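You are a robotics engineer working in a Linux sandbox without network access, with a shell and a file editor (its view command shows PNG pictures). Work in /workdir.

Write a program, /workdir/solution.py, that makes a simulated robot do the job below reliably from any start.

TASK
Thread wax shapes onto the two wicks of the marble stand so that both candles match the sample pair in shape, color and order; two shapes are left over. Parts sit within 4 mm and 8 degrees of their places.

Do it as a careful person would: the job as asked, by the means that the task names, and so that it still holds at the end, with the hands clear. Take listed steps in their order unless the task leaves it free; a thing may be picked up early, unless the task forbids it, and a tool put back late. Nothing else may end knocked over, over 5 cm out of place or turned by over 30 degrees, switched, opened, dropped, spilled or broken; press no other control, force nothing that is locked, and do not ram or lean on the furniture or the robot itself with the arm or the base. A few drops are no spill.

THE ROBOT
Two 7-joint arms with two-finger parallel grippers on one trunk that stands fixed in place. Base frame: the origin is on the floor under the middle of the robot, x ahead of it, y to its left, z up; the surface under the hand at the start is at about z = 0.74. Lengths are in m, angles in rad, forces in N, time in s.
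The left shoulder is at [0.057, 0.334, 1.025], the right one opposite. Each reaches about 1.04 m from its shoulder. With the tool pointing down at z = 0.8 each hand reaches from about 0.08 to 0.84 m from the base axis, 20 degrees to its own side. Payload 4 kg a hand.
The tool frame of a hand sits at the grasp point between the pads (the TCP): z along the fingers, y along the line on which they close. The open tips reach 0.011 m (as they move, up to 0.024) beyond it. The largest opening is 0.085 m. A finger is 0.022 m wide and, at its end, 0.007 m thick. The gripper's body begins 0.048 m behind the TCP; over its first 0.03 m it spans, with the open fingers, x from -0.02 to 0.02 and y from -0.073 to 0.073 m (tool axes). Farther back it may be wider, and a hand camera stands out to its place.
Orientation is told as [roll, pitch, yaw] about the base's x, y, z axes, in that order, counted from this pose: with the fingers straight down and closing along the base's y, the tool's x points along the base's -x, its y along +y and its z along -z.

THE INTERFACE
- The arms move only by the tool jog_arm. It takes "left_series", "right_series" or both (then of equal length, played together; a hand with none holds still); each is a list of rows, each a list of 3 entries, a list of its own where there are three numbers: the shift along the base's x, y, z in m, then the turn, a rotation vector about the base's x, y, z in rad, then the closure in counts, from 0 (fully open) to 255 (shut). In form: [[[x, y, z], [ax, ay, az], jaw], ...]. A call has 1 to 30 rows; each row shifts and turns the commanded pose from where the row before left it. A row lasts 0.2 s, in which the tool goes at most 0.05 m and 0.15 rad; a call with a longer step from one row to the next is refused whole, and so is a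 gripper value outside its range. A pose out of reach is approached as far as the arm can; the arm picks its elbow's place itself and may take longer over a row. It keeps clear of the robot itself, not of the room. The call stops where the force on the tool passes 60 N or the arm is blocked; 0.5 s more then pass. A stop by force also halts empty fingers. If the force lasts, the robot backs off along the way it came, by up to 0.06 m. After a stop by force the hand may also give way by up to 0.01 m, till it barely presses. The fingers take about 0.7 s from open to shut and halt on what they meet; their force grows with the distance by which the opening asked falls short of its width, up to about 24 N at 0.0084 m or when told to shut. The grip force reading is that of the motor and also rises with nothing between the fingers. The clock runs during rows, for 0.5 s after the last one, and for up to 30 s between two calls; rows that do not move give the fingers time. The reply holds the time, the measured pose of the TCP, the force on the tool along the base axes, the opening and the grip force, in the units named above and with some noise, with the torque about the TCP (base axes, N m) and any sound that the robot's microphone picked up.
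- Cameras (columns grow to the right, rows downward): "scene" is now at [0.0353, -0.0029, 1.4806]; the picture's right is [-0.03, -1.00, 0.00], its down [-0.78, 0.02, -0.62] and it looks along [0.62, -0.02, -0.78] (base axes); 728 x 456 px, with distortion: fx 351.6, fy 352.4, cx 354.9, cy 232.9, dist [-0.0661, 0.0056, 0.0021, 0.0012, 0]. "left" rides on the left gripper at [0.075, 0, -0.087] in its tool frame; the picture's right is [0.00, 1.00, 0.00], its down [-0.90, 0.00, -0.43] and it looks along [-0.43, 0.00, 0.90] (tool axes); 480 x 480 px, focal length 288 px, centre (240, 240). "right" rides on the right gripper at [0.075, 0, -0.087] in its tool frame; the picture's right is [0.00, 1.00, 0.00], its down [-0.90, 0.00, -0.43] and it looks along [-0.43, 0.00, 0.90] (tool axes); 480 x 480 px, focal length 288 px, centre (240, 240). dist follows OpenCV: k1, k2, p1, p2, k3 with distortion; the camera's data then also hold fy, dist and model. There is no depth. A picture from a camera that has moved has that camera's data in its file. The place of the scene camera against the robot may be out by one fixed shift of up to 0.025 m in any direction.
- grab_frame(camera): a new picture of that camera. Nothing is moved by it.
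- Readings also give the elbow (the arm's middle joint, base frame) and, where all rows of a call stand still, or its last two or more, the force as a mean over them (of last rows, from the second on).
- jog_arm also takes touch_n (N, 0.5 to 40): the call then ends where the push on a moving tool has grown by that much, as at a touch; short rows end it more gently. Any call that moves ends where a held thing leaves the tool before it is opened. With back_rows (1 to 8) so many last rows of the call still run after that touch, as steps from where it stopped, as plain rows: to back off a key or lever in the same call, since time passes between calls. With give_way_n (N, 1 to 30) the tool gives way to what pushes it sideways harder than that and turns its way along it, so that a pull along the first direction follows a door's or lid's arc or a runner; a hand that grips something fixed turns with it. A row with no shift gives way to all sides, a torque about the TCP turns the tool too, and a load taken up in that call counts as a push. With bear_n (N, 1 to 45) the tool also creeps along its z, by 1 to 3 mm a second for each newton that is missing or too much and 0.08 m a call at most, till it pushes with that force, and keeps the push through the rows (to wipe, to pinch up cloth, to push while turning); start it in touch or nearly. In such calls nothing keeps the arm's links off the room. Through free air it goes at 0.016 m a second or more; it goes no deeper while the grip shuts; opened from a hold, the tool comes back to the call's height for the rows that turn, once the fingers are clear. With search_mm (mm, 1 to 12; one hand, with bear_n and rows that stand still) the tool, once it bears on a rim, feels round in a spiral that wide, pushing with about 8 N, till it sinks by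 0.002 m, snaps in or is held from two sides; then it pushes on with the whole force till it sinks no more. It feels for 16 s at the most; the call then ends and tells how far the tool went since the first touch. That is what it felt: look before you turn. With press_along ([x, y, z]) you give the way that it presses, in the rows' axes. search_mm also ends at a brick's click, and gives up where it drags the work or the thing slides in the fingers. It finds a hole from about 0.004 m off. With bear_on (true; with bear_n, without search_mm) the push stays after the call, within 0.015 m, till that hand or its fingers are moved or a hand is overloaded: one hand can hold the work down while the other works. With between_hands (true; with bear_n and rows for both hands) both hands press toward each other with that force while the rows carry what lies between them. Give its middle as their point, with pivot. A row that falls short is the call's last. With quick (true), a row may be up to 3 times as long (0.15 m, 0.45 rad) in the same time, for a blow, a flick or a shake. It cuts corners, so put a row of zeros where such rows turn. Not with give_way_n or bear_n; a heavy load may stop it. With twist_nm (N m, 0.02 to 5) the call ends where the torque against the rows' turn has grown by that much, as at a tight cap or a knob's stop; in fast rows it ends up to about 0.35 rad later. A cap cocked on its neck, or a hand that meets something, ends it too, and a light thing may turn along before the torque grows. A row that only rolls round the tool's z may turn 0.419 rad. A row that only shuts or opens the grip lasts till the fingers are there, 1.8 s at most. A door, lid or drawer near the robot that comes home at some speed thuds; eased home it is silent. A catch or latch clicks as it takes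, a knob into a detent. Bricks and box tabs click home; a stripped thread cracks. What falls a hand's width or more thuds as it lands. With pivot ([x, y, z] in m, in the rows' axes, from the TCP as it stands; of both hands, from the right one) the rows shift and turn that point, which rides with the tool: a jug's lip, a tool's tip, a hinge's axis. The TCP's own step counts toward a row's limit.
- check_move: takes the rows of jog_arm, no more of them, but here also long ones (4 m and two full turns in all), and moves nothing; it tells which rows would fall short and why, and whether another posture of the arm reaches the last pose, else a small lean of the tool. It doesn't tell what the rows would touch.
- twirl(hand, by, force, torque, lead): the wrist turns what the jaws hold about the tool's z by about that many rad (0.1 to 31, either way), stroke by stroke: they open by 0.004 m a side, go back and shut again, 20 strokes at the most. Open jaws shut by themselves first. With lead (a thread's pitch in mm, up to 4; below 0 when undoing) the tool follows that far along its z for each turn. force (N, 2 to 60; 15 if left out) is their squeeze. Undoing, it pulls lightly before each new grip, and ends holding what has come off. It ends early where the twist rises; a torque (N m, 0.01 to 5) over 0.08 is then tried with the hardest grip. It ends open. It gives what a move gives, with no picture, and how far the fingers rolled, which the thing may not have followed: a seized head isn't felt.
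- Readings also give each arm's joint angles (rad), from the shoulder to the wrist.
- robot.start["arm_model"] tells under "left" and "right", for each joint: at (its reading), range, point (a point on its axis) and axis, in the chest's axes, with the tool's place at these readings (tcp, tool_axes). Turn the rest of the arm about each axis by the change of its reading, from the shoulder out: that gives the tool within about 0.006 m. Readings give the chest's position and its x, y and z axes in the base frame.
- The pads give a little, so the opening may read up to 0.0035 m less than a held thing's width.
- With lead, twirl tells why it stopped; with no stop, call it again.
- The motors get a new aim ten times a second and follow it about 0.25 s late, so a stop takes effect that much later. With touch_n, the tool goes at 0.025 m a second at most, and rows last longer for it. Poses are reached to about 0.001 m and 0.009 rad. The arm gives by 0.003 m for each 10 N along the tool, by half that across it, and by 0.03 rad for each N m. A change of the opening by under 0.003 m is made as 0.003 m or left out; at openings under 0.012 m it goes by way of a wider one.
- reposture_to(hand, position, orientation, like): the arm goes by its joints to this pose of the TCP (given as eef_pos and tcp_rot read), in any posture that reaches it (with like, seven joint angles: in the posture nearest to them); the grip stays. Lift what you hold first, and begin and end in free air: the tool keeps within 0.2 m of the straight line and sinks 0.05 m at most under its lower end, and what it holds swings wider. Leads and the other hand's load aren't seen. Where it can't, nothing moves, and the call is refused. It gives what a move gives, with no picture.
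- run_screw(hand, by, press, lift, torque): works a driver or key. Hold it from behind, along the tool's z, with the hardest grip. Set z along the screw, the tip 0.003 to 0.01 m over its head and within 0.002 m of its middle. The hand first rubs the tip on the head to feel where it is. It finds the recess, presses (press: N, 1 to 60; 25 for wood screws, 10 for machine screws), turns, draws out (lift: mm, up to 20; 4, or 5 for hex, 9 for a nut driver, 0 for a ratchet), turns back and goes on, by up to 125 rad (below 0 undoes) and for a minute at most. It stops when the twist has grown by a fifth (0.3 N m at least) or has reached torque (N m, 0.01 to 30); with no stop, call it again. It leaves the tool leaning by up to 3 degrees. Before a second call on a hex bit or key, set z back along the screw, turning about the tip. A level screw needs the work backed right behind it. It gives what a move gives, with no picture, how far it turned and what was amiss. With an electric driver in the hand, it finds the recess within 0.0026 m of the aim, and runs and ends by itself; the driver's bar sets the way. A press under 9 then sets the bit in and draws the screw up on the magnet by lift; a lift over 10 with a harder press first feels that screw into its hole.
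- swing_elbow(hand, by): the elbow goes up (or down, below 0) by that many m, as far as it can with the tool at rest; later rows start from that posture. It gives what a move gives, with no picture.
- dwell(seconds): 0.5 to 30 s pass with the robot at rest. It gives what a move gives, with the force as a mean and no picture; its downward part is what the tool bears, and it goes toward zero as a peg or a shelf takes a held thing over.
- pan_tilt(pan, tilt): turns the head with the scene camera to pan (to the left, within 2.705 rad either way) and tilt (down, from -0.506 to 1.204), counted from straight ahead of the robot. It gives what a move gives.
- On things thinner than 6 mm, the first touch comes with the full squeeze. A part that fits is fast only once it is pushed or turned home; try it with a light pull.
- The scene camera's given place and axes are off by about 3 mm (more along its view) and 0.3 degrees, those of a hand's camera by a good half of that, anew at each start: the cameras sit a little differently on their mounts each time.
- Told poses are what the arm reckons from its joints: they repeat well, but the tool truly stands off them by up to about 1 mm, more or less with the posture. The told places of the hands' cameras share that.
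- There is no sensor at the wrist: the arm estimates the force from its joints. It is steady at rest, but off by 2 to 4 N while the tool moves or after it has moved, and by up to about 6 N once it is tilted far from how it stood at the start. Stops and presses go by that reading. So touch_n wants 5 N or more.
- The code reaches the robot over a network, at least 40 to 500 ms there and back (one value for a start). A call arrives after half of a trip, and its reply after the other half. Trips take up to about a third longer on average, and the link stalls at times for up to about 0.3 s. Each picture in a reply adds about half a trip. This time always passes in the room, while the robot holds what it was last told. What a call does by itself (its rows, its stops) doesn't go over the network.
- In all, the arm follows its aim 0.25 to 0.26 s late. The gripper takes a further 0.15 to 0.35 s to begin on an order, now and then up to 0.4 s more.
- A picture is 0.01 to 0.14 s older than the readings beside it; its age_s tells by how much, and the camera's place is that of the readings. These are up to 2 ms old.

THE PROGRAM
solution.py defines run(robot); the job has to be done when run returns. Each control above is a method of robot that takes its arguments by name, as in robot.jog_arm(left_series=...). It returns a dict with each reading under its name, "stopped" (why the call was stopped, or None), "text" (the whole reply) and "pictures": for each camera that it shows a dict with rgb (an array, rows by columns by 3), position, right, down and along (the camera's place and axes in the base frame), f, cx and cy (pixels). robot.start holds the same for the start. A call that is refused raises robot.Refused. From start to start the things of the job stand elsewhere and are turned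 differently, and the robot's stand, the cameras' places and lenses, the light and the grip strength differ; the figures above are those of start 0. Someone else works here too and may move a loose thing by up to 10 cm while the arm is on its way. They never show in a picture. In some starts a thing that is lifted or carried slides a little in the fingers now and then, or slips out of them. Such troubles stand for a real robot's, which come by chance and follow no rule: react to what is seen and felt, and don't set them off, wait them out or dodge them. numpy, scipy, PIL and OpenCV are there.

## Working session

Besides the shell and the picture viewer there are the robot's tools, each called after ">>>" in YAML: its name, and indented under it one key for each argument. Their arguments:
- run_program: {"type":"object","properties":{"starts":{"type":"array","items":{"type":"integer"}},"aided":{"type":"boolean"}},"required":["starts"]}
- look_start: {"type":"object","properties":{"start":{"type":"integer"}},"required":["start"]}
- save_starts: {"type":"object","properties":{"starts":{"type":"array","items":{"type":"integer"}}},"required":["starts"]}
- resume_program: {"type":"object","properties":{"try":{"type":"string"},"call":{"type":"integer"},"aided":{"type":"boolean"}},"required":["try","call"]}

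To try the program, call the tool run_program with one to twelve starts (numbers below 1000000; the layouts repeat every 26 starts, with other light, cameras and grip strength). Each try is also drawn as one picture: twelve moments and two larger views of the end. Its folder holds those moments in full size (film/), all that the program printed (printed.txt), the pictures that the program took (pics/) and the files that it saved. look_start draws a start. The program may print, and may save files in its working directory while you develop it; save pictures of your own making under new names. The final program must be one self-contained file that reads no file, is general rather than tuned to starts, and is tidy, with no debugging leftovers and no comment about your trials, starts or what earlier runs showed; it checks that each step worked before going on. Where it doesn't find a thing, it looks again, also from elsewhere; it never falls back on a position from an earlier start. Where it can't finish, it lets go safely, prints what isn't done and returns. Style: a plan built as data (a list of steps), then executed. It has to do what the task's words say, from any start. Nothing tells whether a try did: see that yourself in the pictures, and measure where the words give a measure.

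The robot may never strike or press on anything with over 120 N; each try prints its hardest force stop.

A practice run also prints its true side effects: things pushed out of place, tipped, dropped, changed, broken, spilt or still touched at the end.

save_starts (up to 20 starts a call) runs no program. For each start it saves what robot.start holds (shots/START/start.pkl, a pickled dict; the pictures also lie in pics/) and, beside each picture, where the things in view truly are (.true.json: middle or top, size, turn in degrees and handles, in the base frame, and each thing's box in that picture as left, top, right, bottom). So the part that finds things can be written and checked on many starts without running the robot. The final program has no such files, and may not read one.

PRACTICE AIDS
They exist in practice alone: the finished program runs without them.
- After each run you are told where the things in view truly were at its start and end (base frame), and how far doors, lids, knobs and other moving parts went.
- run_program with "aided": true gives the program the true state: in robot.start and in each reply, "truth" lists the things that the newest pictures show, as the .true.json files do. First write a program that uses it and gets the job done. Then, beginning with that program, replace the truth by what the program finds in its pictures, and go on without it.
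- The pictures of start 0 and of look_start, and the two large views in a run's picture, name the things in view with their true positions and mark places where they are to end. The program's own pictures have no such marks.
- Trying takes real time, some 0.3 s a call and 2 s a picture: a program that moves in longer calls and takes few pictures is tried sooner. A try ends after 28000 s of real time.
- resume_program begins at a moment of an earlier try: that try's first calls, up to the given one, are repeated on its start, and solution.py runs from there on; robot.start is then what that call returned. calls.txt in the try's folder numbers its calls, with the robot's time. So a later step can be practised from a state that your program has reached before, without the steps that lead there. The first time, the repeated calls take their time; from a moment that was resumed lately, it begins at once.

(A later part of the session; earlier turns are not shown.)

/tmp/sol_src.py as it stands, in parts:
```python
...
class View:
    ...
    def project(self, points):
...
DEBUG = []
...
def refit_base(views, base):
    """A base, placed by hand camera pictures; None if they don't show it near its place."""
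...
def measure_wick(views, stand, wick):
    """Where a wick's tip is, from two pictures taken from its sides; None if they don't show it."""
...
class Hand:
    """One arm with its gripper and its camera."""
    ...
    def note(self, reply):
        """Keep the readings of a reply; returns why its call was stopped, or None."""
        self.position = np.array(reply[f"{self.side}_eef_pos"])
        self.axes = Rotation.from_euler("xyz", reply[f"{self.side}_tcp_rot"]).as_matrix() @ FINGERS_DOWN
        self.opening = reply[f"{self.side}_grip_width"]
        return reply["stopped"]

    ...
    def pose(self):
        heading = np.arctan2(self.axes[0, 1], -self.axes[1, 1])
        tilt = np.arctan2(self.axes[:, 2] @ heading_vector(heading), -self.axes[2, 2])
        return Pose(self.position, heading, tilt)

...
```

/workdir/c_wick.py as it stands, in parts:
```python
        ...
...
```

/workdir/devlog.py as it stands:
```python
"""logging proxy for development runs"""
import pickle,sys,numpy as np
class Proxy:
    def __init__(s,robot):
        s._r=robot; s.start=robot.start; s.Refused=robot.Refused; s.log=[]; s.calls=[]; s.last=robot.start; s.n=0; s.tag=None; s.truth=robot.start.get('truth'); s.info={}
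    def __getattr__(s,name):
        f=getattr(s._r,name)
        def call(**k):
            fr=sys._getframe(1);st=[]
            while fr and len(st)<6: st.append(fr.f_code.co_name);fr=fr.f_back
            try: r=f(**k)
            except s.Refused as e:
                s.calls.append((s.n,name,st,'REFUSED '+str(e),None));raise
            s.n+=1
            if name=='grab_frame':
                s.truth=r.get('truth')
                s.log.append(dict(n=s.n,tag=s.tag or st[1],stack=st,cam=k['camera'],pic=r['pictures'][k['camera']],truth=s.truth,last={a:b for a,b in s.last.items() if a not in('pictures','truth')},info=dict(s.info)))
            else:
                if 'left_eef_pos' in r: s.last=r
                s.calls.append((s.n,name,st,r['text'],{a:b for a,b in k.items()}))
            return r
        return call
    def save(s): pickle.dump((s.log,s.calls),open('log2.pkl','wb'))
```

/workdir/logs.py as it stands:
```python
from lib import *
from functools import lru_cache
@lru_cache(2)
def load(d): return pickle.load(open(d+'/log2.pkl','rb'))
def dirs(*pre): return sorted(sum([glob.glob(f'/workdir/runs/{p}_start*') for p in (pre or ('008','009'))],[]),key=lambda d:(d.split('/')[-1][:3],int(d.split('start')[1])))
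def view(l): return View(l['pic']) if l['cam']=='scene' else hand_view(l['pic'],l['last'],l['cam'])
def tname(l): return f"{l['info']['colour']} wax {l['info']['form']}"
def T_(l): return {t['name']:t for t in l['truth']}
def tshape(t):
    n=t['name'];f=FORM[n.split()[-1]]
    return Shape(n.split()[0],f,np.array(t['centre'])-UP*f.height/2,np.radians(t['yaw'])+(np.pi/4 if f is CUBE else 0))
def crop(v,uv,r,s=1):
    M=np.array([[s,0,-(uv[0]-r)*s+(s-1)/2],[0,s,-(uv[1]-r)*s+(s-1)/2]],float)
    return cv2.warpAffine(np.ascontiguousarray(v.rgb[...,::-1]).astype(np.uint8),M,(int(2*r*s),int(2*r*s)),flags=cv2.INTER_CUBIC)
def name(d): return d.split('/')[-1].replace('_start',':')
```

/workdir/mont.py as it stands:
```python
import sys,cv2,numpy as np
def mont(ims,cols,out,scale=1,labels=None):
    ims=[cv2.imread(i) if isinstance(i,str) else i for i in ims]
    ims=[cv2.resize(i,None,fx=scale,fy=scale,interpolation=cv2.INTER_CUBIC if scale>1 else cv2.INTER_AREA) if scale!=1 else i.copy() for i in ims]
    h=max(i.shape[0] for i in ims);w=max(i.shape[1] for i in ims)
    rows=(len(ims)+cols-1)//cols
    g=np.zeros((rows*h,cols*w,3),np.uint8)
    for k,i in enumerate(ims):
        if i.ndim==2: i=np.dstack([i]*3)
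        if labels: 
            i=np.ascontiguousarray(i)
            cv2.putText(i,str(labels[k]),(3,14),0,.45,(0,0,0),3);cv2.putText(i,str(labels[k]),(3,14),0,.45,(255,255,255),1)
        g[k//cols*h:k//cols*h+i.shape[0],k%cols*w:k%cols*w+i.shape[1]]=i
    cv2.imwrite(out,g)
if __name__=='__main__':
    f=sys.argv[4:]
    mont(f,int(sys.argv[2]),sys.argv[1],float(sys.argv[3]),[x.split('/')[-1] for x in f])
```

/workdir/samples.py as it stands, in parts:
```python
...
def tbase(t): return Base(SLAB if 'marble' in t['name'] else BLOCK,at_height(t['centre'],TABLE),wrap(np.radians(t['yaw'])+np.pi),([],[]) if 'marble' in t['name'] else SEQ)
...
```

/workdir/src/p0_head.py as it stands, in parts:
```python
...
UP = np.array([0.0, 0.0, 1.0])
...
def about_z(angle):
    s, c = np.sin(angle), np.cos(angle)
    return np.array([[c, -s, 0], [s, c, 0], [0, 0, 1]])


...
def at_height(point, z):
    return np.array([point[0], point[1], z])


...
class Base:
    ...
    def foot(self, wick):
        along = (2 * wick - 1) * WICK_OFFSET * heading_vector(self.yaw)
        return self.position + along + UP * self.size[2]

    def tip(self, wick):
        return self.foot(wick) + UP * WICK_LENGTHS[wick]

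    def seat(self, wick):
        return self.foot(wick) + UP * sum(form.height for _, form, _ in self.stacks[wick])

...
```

```bash
cd /workdir && cat > t_wick.py <<'E'
from samples import *
rows=[];bad=[]
rng=np.random.default_rng(0)
for d in dirs(*sys.argv[1:]):
    log,_=load(d)
    for a,b in zip(log,log[1:]):
        if a['tag']!='wick' or b['tag']!='wick': continue
        t=T_(a).get('marble candle stand') or T_(b).get('marble candle stand')
        st=tbase(t);w=a['info']['wick']
        on=[[tshape(x) for x in T_(b).values() if 'wax' in x['name'] and np.linalg.norm((np.array(x['centre'])-st.foot(k))[:2])<.004] for k in(0,1)]
        st.stacks=tuple([(s.colour,s.form,s.yaw-st.yaw) for s in sorted(o,key=lambda s:s.position[2])] for o in on)
        g=replace(st,position=st.position+np.r_[rng.uniform(-.003,.003,2),0])
        V=[view(a),view(b)]
        p=measure_wick(V,g,w);P=list(DEBUG)
        sec=[max(x[max(0,x.argmax()+20):].max(initial=0),x[:max(0,x.argmax()-20)].max(initial=0)) for x in P]
        H=Hand.__new__(Hand);H.side=a['cam'];H.note(a['last'])
        e=(p-st.tip(w))@about_z(H.pose.heading)*1e3 if p is not None else np.full(3,np.nan)
        rb=refit_base(V,g)
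        rows.append((name(d),a['cam'],a['n'],w,len(on[w]),e[:2],[x.max() for x in P],sec,None if rb is None else (rb.tip(w)-st.tip(w))[:2]@about_z(H.pose.heading)[:2,:2]*1e3,None if rb is None else np.degrees(rb.yaw-st.yaw)))
np.set_printoptions(precision=2)
for k in dict.fromkeys(r[:2] for r in rows):
    R=[r for r in rows if r[:2]==k];E=np.array([r[5] for r in R]);m=np.nanmedian(E,0)
    B=[r for r in R if r[8] is not None]
    print(k,len(R),m,'dev',np.nanmax(np.abs(E-m),0),'peak min %.2f'%min(min(r[6]) for r in R),'ratio %.2f'%max(max(np.divide(r[7],r[6])) for r in R),'slab',len(B),np.abs([r[8]-m for r in B]).max(0) if B else '',np.abs([r[9] for r in B]).max().round(1) if B else '')
E
time python t_wick.py
```

```text
('008:2', 'right') 5 [ 0.13 -0.64] dev [0.45 0.43] peak min 0.12 ratio 0.99 slab 5 [0.85 0.42] 0.3
('008:2', 'left') 5 [-2.04 -1.91] dev [0.79 0.29] peak min 0.15 ratio 0.49 slab 5 [1.43 1.06] 0.3
('008:21', 'right') 6 [1.61 1.24] dev [0.58 1.33] peak min 0.09 ratio 0.59 slab 6 [2.28 0.99] 0.3
('008:21', 'left') 4 [0.49 0.12] dev [1.02 0.88] peak min 0.07 ratio 0.67 slab 2 [1.85 0.48] 0.3
('009:0', 'right') 7 [0.95 2.87] dev [0.76 0.33] peak min 0.13 ratio 0.85 slab 7 [1.73 0.75] 0.9
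('009:0', 'left') 3 [-1.35  2.01] dev [0.96 1.05] peak min 0.15 ratio 0.63 slab 3 [1.27 0.85] 0.8
('009:1', 'right') 5 [ 1.69 -0.56] dev [0.44 0.12] peak min 0.14 ratio 0.76 slab 5 [0.95 0.43] 0.2
('009:1', 'left') 4 [-1.09  0.33] dev [0.6  0.22] peak min 0.11 ratio 0.91 slab 4 [2.74 1.05] 0.1
('009:3', 'left') 5 [ 2.72 -2.17] dev [0.58 0.33] peak min 0.16 ratio 0.63 slab 5 [1.71 0.55] 0.4
('009:3', 'right') 6 [-2.84  1.06] dev [1.42 0.23] peak min 0.03 ratio 0.59 slab 4 [1.54 0.55] 0.4
('009:4', 'right') 6 [-0.12 -2.17] dev [7.22 5.98] peak min 0.08 ratio 0.84 slab 6 [0.67 0.33] 0.2
('009:4', 'left') 4 [-3.38  0.33] dev [1.78 0.68] peak min 0.17 ratio 0.76 slab 3 [1.09 1.37] 0.3
('009:5', 'left') 3 [ 2.02 -0.76] dev [0.93 0.95] peak min 0.19 ratio 0.85 slab 3 [1.55 0.72] 0.6
('009:5', 'right') 7 [-1.38 -0.32] dev [2.95 1.87] peak min 0.10 ratio 1.00 slab 7 [1.33 1.5 ] 0.6
('009:7', 'right') 7 [ 0.08 -1.27] dev [0.92 0.5 ] peak min 0.11 ratio 0.81 slab 7 [0.92 0.8 ] 0.4
('009:7', 'left') 3 [ 0.55 -0.35] dev [0.26 0.14] peak min 0.20 ratio 0.61 slab 3 [1.13 0.05] 0.3
('009:8', 'right') 7 [ 1.91 -2.9 ] dev [0.77 0.78] peak min 0.03 ratio 0.76 slab 7 [1.02 1.31] 0.9
('009:8', 'left') 3 [-0.47 -2.23] dev [0.56 0.71] peak min 0.11 ratio 0.92 slab 3 [0.21 1.  ] 0.5
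('009:9', 'right') 4 [-0.87  0.99] dev [1.1  0.13] peak min 0.12 ratio 0.65 slab 4 [1.97 0.77] 0.5
('009:9', 'left') 3 [0.49 0.32] dev [1.43 0.31] peak min 0.10 ratio 0.65 slab 3 [0.6  0.69] 0.4
('009:10', 'left') 4 [ 1.54 -2.06] dev [0.85 0.5 ] peak min 0.17 ratio 0.74 slab 4 [1.09 0.54] 0.2
('009:10', 'right') 6 [ 0.22 -0.02] dev [0.42 0.33] peak min 0.13 ratio 0.80 slab 5 [2.54 1.16] 1.2
('009:11', 'right') 7 [-0.6   1.09] dev [0.64 0.66] peak min 0.13 ratio 0.66 slab 7 [1.32 1.68] 0.5
('009:11', 'left') 3 [1.42 1.6 ] dev [1.16 0.5 ] peak min 0.14 ratio 0.70 slab 3 [0.87 0.63] 0.8
('009:12', 'right') 6 [0.02 1.34] dev [1.12 0.16] peak min 0.07 ratio 0.67 slab 6 [1.66 0.65] 0.6
('009:12', 'left') 4 [1.7  1.24] dev [0.46 0.72] peak min 0.12 ratio 0.63 slab 4 [1.39 0.72] 0.9
('009:13', 'left') 5 [-3.95 -2.17] dev [2.54 0.41] peak min 0.10 ratio 0.89 slab 5 [1.52 0.91] 0.3
('009:13', 'right') 6 [0.65 0.67] dev [1.06 0.51] peak min 0.14 ratio 0.69 slab 6 [0.87 0.53] 0.6
real	1m26.775s
user	1m25.605s
sys	0m1.097s
```

```bash
cd /workdir && cat > c_wick.py <<'E'
from samples import *
out=[]
for d in dirs(*sys.argv[1:]):
    log,_=load(d)
    for a,b in zip(log,log[1:]):
        if a['tag']!='wick' or b['tag']!='wick' or a['last'][a['cam']+'_grasp_force']<5: continue
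        t=T_(a).get('marble candle stand') or T_(b).get('marble candle stand')
        st=tbase(t);w=a['info']['wick']
        on=[[tshape(x) for x in T_(b).values() if 'wax' in x['name'] and np.linalg.norm((np.array(x['centre'])-st.foot(k))[:2])<.004] for k in(0,1)]
        st.stacks=tuple([(s.colour,s.form,s.yaw-st.yaw) for s in sorted(o,key=lambda s:s.position[2])] for o in on)
        H=Hand.__new__(Hand);H.side=a['cam'];H.note(a['last'])
        tip=st.tip(w);S_=[];A=[]
        for l in(a,b):
            v=view(l);across=np.cross(UP,tip-v.position);across/=np.linalg.norm(across)
            line=np.linspace(at_height(tip,max(st.seat(w)[2]+.002,tip[2]-.09)),tip-UP*.003,40)
            px=v.project(line+np.linspace(-.012,.012,121)[:,None,None]*across).astype(np.float32)
            S_.append((cv2.remap(v.rgb,px,None,cv2.INTER_CUBIC),cv2.remap(v.covered.astype(np.uint8),px,None,cv2.INTER_NEAREST),v.rgb.mean()));A.append((across@about_z(H.pose.heading))[:2])
        out.append(dict(key=(name(d),a['cam']),n=a['n'],w=w,k=len(on[w]),strips=S_,across=np.array(A)))
pickle.dump(out,open('wick_strips.pkl','wb'))
from mont import mont
ims=[];labs=[]
for o in out:
    if o['key'] in(('009:4','right'),('009:5','right'),('009:13','left'),('008:2','right'),('009:8','right')):
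        for s,c,_ in o['strips']: ims.append(cv2.resize(np.clip(s,0,255).astype(np.uint8).transpose(1,0,2)[::-1,:,::-1],(121,200)));labs.append(f"{o['key'][0][3:]} {o['w']}/{o['k']}")
mont(ims,12,'v/a.png',1,labs)
E
python c_wick.py
```

```text
(no output)
```

View /workdir/v/a.png

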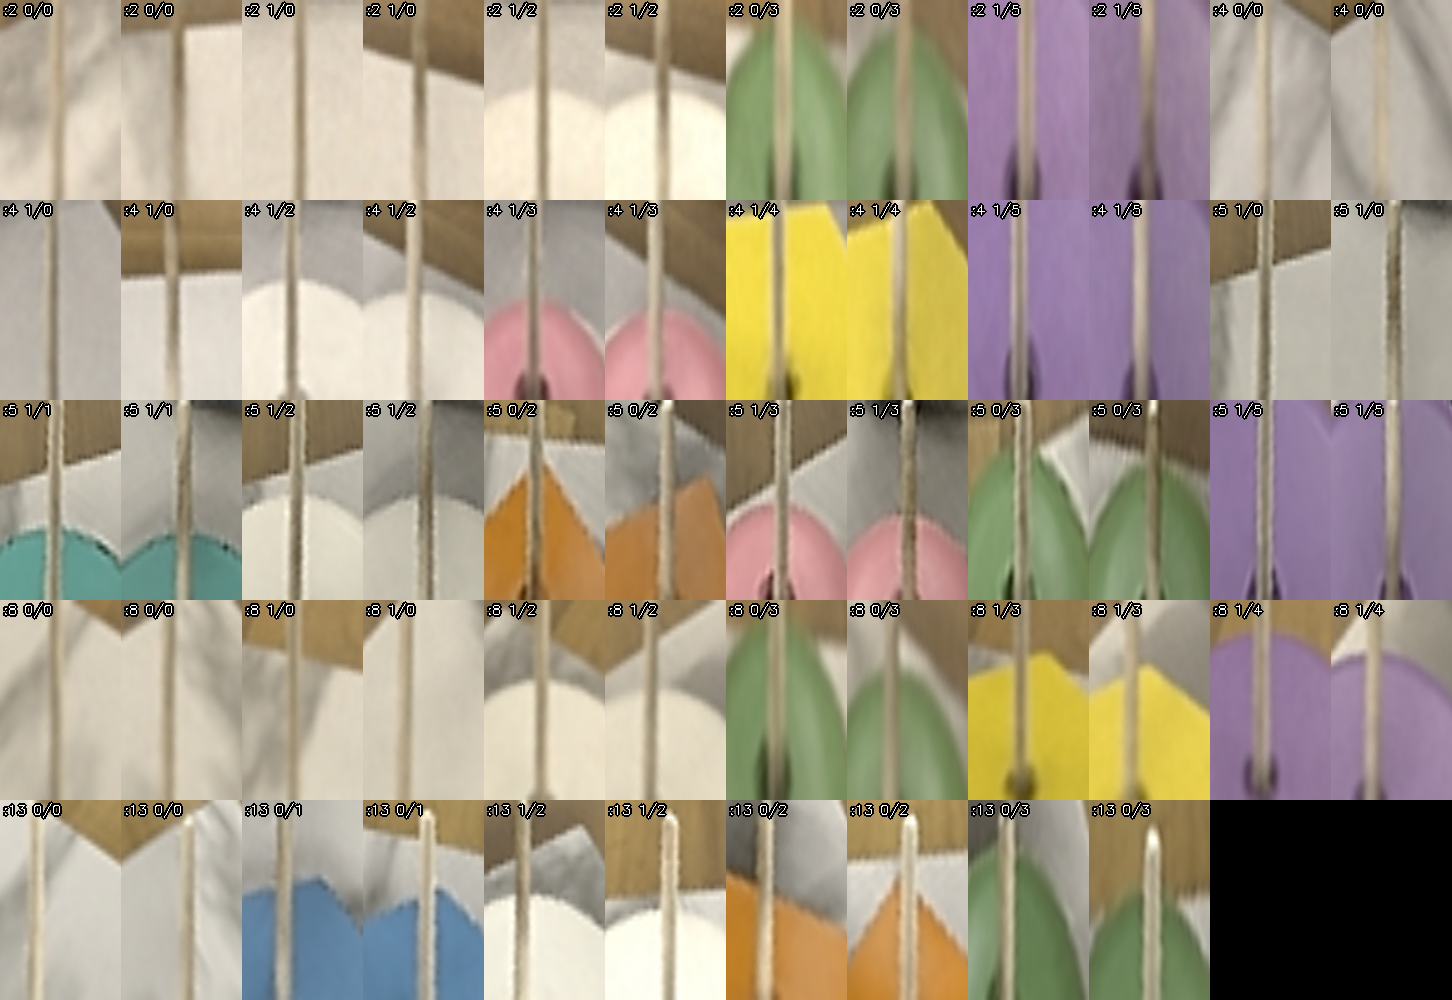

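```bash
cd /workdir; wc -l src/*.py aided_driver.py; cat src/p0_head.py src/p1_view.py
```

```text
  183 src/p0_head.py
  171 src/p1_view.py
  179 src/p2_find.py
   96 src/p3_hand.py
  126 src/p4_motion.py
  113 aided_driver.py
  868 total
"""Thread wax shapes onto the two wicks of the marble stand so that they match the sample pair.

The hand works tilted, with its camera straight above the grasp point. The camera then looks down
the bore of the shape that it holds, and the wick passes in front of the gripper's body, so that a
shape can be guided down to its seat. Bore and wick are measured with the same camera, which
cancels the error of its mounting.
"""
import itertools
from dataclasses import dataclass, field, replace
from functools import cache, cached_property

import cv2
import numpy as np
from scipy import ndimage
from scipy.optimize import linear_sum_assignment
from scipy.spatial.transform import Rotation

TABLE = 0.74
UP = np.array([0.0, 0.0, 1.0])
ZONE = ((0.38, 1.04), (-0.6, 0.64))  # x and y range of the table that is searched


# ---------------------------------------------------------------- the things of the job

def heading_vector(angle):
    return np.array([np.cos(angle), np.sin(angle), 0.0])


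def about_z(angle):
    s, c = np.sin(angle), np.cos(angle)
    return np.array([[c, -s, 0], [s, c, 0], [0, 0, 1]])


def circle(radius, z, count=24):
    turn = (np.arange(count) + 0.5) * 2 * np.pi / count
    return np.stack([radius * np.cos(turn), radius * np.sin(turn), np.full(count, z)], -1)


def wrap(angle, period=2 * np.pi):
    return (angle + period / 2) % period - period / 2


def at_height(point, z):
    return np.array([point[0], point[1], z])


@dataclass(frozen=True)
class Form:
    """A body round a vertical bore. A form with flat sides has one of them facing its x axis."""
    name: str
    profile: tuple  # (radius, height) from the foot up
    sides: int = 0
    rests: tuple = (np.pi / 2,)  # the angles by which it can lie tipped over

    @property
    def height(self):
        return self.profile[-1][1]

    @property
    def radius(self):
        return max(r for r, _ in self.profile)

    @property
    def width(self):
        return 2 * self.radius * (np.cos(np.pi / self.sides) if self.sides else 1.0)

    @property
    def period(self):
        return 2 * np.pi / self.sides

    @cached_property
    def points(self):
        return np.vstack([circle(r, z, self.sides or 32) for r, z in self.profile])


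DISC = Form("disc", ((0.0235, 0.0), (0.0255, 0.003), (0.0255, 0.010), (0.0235, 0.013)))
DRUM = Form("drum", ((0.0220, 0.0), (0.0230, 0.002), (0.0230, 0.018), (0.0220, 0.020)))
HEXAGON = Form("hexagon", ((0.026, 0.0), (0.026, 0.016)), sides=6)
CUBE = Form("cube", ((0.0226, 0.0), (0.0226, 0.026)), sides=4)
BALL = Form("ball", tuple((0.019 * np.sin(a), 0.016 * (1 - np.cos(a) / np.cos(0.25)))
                          for a in np.linspace(0.25, np.pi - 0.25, 9)))
CONE = Form("cone", ((0.020, 0.0), (0.020, 0.006), (0.007, 0.030)), rests=(2.07, np.pi))
KIT = (("teal", DRUM), ("red", DRUM), ("white", DISC), ("purple", DISC),
       ("yellow", HEXAGON), ("blue", HEXAGON), ("orange", CUBE), ("pink", BALL),
       ("green", BALL), ("yellow", BALL), ("red", CONE), ("white", CONE))
BORE, COUNTERSINK = 0.0023, 0.0038  # radii

SLAB = (0.18, 0.085, 0.022)   # the marble stand
BLOCK = (0.186, 0.088, 0.05)  # the base of the sample pair
WICK_OFFSET = 0.045           # from the middle of either, along its length
WICK_RADIUS = 0.0015
WICK_LENGTHS = (0.117, 0.137)


def box_points(size):
    return np.array(list(itertools.product((-0.5, 0.5), (-0.5, 0.5), (0, 1)))) * size


def placed(points, position, yaw=0.0):
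    return points @ about_z(yaw).T + position


@dataclass(eq=False)
class Shape:
    colour: str
    form: Form
    position: np.ndarray  # the middle of its foot, were it upright
    yaw: float = 0.0
    lean: np.ndarray = field(default_factory=lambda: np.zeros(3))  # a turn about its middle

    def __str__(self):
        return f"{self.colour} {self.form.name}"

    @property
    def kind(self):
        return self.colour, self.form

    def place(self, points):
        """Where points of its form are."""
        middle = UP * self.form.height / 2
        turn = cv2.Rodrigues(self.lean)[0] @ about_z(self.yaw)
        return (points - middle) @ turn.T + middle + self.position

    @cached_property
    def body(self):
        return self.place(self.form.points)

    @property
    def column(self):
        radius = np.linalg.norm((self.body - self.position)[:, :2], axis=1).max()
        return (*self.position[:2], radius, self.body[:, 2].max())

    def tipped(self, angle, yaw):
        """The shape on the same ground, tipped over by an angle toward the yaw."""
        shape = replace(self, yaw=yaw, lean=angle * heading_vector(yaw + np.pi / 2))
        rise = self.body[:, 2].min() - shape.body[:, 2].min()
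        return replace(shape, position=shape.position + UP * rise)


@dataclass(eq=False)
class Base:
    """The stand or the sample's block. Its yaw points from wick 0, the short one, to wick 1."""
    size: tuple
    position: np.ndarray
    yaw: float
    stacks: tuple = field(default_factory=lambda: ([], []))  # (colour, form, yaw against the base)

    @property
    def body(self):
        return placed(box_points(self.size), self.position, self.yaw)

    def ground(self, point):
        """The height of the base or of the table, whichever is under a point."""
        local = np.abs((point - self.position) @ about_z(self.yaw))
        return TABLE + self.size[2] * all(local[:2] < np.array(self.size[:2]) / 2)

    def foot(self, wick):
        along = (2 * wick - 1) * WICK_OFFSET * heading_vector(self.yaw)
        return self.position + along + UP * self.size[2]

    def tip(self, wick):
        return self.foot(wick) + UP * WICK_LENGTHS[wick]

    def seat(self, wick):
        return self.foot(wick) + UP * sum(form.height for _, form, _ in self.stacks[wick])

    def shapes(self, wick):
        heights = np.cumsum([0] + [form.height for _, form, _ in self.stacks[wick]])
        return [Shape(colour, form, self.foot(wick) + UP * height, self.yaw + turn)
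                for (colour, form, turn), height in zip(self.stacks[wick], heights)]

    def candle(self, wick):
        """A body round all that is on a wick."""
        return np.vstack([circle(0.028, 0) + end for end in (self.foot(wick), self.seat(wick))])

    def wick_columns(self):
        return [(*self.tip(wick)[:2], WICK_RADIUS, self.tip(wick)[2]) for wick in (0, 1)]

    def columns(self):
        grid = itertools.product(np.linspace(-0.47, 0.47, 17), np.linspace(-0.44, 0.44, 9), [1])
        top = placed(np.array(list(grid)) * self.size, self.position, self.yaw)
        stacked = [shape.column for wick in (0, 1) for shape in self.shapes(wick)]
        return [(x, y, 0.007, z) for x, y, z in top] + stacked + self.wick_columns()


# ---------------------------------------------------------------- pictures

# Shades of each colour against the table's wood: log red/green, log green/blue, log brightness.
PALETTE = {
    "wood": ((0.00, -0.03, 0.08), (-0.02, -0.08, 0.07), (0.01, 0.03, 0.00),
             (0.00, 0.00, -0.11), (0.02, 0.09, -0.14), (0.04, 0.15, -0.41)),
    "white": ((-0.12, -0.25, 0.44), (-0.10, -0.22, 0.17), (-0.07, -0.16, -0.21)),
    "dark": ((-0.08, -0.20, -0.79), (-0.05, -0.14, -1.19), (0.02, -0.01, -1.70)),
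    "brown": ((0.05, -0.13, -0.33), (0.12, 0.03, -0.74), (0.26, 0.24, -1.06)),
    "red": ((0.31, -0.26, 0.15), (0.46, -0.15, -0.32), (0.60, -0.13, -0.47),
            (0.74, -0.14, -0.56), (0.90, -0.13, -0.71)),
    "pink": ((0.17, -0.31, 0.23), (0.15, -0.21, -0.02), (0.22, -0.23, -0.14)),
    "orange": ((0.15, 0.09, -0.01), (0.20, 0.31, -0.25), (0.25, 0.52, -0.44),
               (0.31, 0.83, -0.65)),
    "yellow": ((-0.06, 0.36, 0.25), (-0.05, 0.69, 0.08), (-0.02, 1.05, -0.30)),
    "green": ((-0.28, 0.03, 0.01), (-0.26, 0.17, -0.36)),
    "teal": ((-0.47, -0.23, -0.03), (-0.55, -0.15, -0.62)),
    "blue": ((-0.37, -0.50, -0.21), (-0.26, -0.43, -0.28)),
    "purple": ((0.02, -0.56, 0.11), (0.10, -0.56, -0.25)),
}
SHADE_SPREAD = np.array([0.03, 0.05, 0.16], np.float32)
COLOURS = tuple(PALETTE)
HIDDEN = -1
MATCH, UNSURE, WOOD, FOREIGN = 1, 0, -1, -2
CELL = 0.004


@cache
def table_grid(z):
    x, y = np.meshgrid(np.arange(*ZONE[0], CELL), np.arange(*ZONE[1], CELL), indexing="ij")
    return np.stack([x, y, np.full_like(x, z)], -1)


def disc_kernel(radius):
    size = 2 * int(round(radius)) + 1
    return cv2.getStructuringElement(cv2.MORPH_ELLIPSE, (size, size))


def climb(score, start, steps, rounds=4):
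    """Maximise score by pattern search; the steps are halved after each round."""
    point, steps = np.array(start, float), np.array(steps, float)
    best = score(point)
    for _ in range(rounds):
        for _ in range(12):
            trials = [point + sign * step for step in np.diag(steps)[steps > 0] for sign in (1, -1)]
            scores = [score(trial) for trial in trials]
            if max(scores) <= best:
                break
            best, point = max(scores), trials[int(np.argmax(scores))]
        steps = steps / 2
    return point, best


class View:
    """A picture with its camera. The covers are convex bodies that hide parts of it."""

    def __init__(self, picture, covers=()):
        self.rgb = np.asarray(picture["rgb"], np.float32)
        self.position = np.asarray(picture["position"], float)
        self.axes = np.array([picture["right"], picture["down"], picture["along"]], float)
        self.focal = np.array([picture["f"], picture.get("fy", picture["f"])], float)
        self.centre = np.array([picture["cx"], picture["cy"]], float) - 0.5
        self.distortion = picture.get("dist", (0, 0, 0, 0, 0))
        self.size = self.rgb.shape[:2]
        self.covered = self.mask(*covers, grow=3)

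    def project(self, points):
        local = (points - self.position) @ self.axes.T
        depth = np.maximum(local[..., 2], 1e-3)
        x, y = np.clip(local[..., 0] / depth, -9, 9), np.clip(local[..., 1] / depth, -9, 9)
        k1, k2, p1, p2, k3 = self.distortion
        r2 = np.minimum(x * x + y * y, 2.5)
        gain = 1 + r2 * (k1 + r2 * (k2 + r2 * k3))
        bent = (x * gain + 2 * p1 * x * y + p2 * (r2 + 2 * x * x),
                y * gain + 2 * p2 * x * y + p1 * (r2 + 2 * y * y))
        return np.stack(bent, -1) * self.focal + self.centre

    def scale(self, point):
        """Pixels per metre at a point."""
        return self.focal[0] / ((point - self.position) @ self.axes[2])

    def hull(self, body):
        return cv2.convexHull(self.project(body).astype(np.float32))[:, 0]

    def mask(self, *bodies, grow=0):
        mask = np.zeros(self.size, np.uint8)
        for body in bodies:
            cv2.fillConvexPoly(mask, np.round(self.hull(body) * 8).astype(np.int32), 1, shift=3)
        return cv2.dilate(mask, disc_kernel(grow)) > 0

    def from_above(self, image, z):
        """An image of the picture's size, laid onto the table's grid at a height."""
        pixels = self.project(table_grid(z)).astype(np.float32)
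        return cv2.remap(image, pixels, None, cv2.INTER_NEAREST)

    @cached_property
    def shades(self):
        smooth = cv2.GaussianBlur(self.rgb, (0, 0), 0.6) + 1
        red, green, blue = np.moveaxis(smooth, -1, 0)
        woody = ((red > 1.07 * green) & (red < 1.42 * green) & (green > 1.2 * blue)
                 & (green < 1.75 * blue) & (green > 35) & ~self.covered)
        on_table = woody & self.mask(table_grid(TABLE)[::5, ::5].reshape(-1, 3))
        chosen = next((m for m in (on_table, woody) if m.sum() > 500), ~self.covered)
        logs = np.log(smooth / np.median(smooth[chosen], axis=0) + 0.1) - np.log(1.1)
        return np.dstack([-np.diff(logs), logs.mean(-1)]).astype(np.float32)

    @cached_property
    def labels(self):
        """For each pixel its colour's index in COLOURS, or HIDDEN."""
        scaled = self.shades / SHADE_SPREAD
        gaps = [np.min([np.square(scaled - np.float32(shade) / SHADE_SPREAD).sum(-1)
                        for shade in shades], axis=0) for shades in PALETTE.values()]
        return np.where(self.covered, HIDDEN, np.argmin(gaps, axis=0)).astype(np.int8)

    def votes(self, colour, doubtful=(), ignored=()):
        """For each pixel whether it has this colour, is wood, is foreign to both, or can't tell."""
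        votes = np.select([self.labels == COLOURS.index(colour), self.labels == COLOURS.index("wood"),
                           np.isin(self.labels, [HIDDEN] + [COLOURS.index(c) for c in doubtful])],
                          [MATCH, WOOD, UNSURE], FOREIGN)
        return np.where(self.mask(*ignored, grow=2), UNSURE, votes).astype(np.float32)

    def zones(self, image, body):
        """The values of an image inside a body's outline and in a rim round it; 0 off the picture."""
        hull = self.hull(body)
        rim = int(np.clip(0.2 * np.ptp(hull, axis=0).min(), 2, 25))
        low = np.floor(hull.min(0)).astype(int) - rim - 1
        size = np.ceil(hull.max(0)).astype(int) + rim + 2 - low
        if size.max() > 700:
            return np.zeros(1), np.zeros(1)
        zones, corners = np.zeros(size[::-1], np.uint8), np.round((hull - low) * 8).astype(np.int32)
        cv2.polylines(zones, [corners], True, 1, 2 * rim, shift=3)
        cv2.fillConvexPoly(zones, corners, 2, shift=3)
        shift = np.float32([[1, 0, -low[0]], [0, 1, -low[1]]])
        window = cv2.warpAffine(image, shift, zones.shape[::-1], flags=cv2.INTER_NEAREST)
        return window[zones == 2], window[zones == 1]

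    def overlap(self, votes, body):
        """How well a body's outline fits a lone patch of the colour with these votes, 0 to 1."""
        inside, rim = self.zones(votes, body)
        spill = 1.5 * np.sum(rim == MATCH) + 0.2 * np.sum(rim == FOREIGN)
        return np.sum(inside == MATCH) / (inside.size - 0.7 * np.sum(inside == UNSURE) + spill + 1)

    @cached_property
    def edges(self):
        """Edge strength times the cosine and sine of twice the edge's direction."""
        logs = np.log(cv2.GaussianBlur(self.rgb, (0, 0), 0.7) + 0.15 * self.rgb.mean() + 1)
        gx, gy = cv2.Sobel(logs, cv2.CV_32F, 1, 0) / 8, cv2.Sobel(logs, cv2.CV_32F, 0, 1) / 8
        power = (gx * gx + gy * gy).mean(-1)
        gain = 1 / (power + 0.012 ** 2) ** 0.75
        return (gx * gx - gy * gy).mean(-1) * gain, (2 * gx * gy).mean(-1) * gain

    def edge_strength(self, pixels, directions):
        """How strongly edges run along the directions at the pixels; 0 where these are covered."""
        where = [pixels[..., 1], pixels[..., 0]]
        twice = 2 * np.arctan2(directions[..., 1], directions[..., 0])
        cosine, sine = (ndimage.map_coordinates(part, where, order=1) for part in self.edges)
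        covered = ndimage.map_coordinates(self.covered, where, order=0)
        return np.where(covered, 0.0, -cosine * np.cos(twice) - sine * np.sin(twice))

    def loop_strength(self, pixels):
        return self.edge_strength(pixels, np.roll(pixels, -1, 0) - np.roll(pixels, 1, 0))

    def outline_strength(self, body, count=120):
        hull = self.hull(body)
        loop = np.vstack([hull, hull[:1]])
        way = np.r_[0, np.cumsum(np.linalg.norm(np.diff(loop, axis=0), axis=1))]
        marks = np.linspace(0, way[-1], count, endpoint=False)
        pixels = np.stack([np.interp(marks, way, loop[:, i]) for i in (0, 1)], -1)
        return self.loop_strength(pixels).mean()
```

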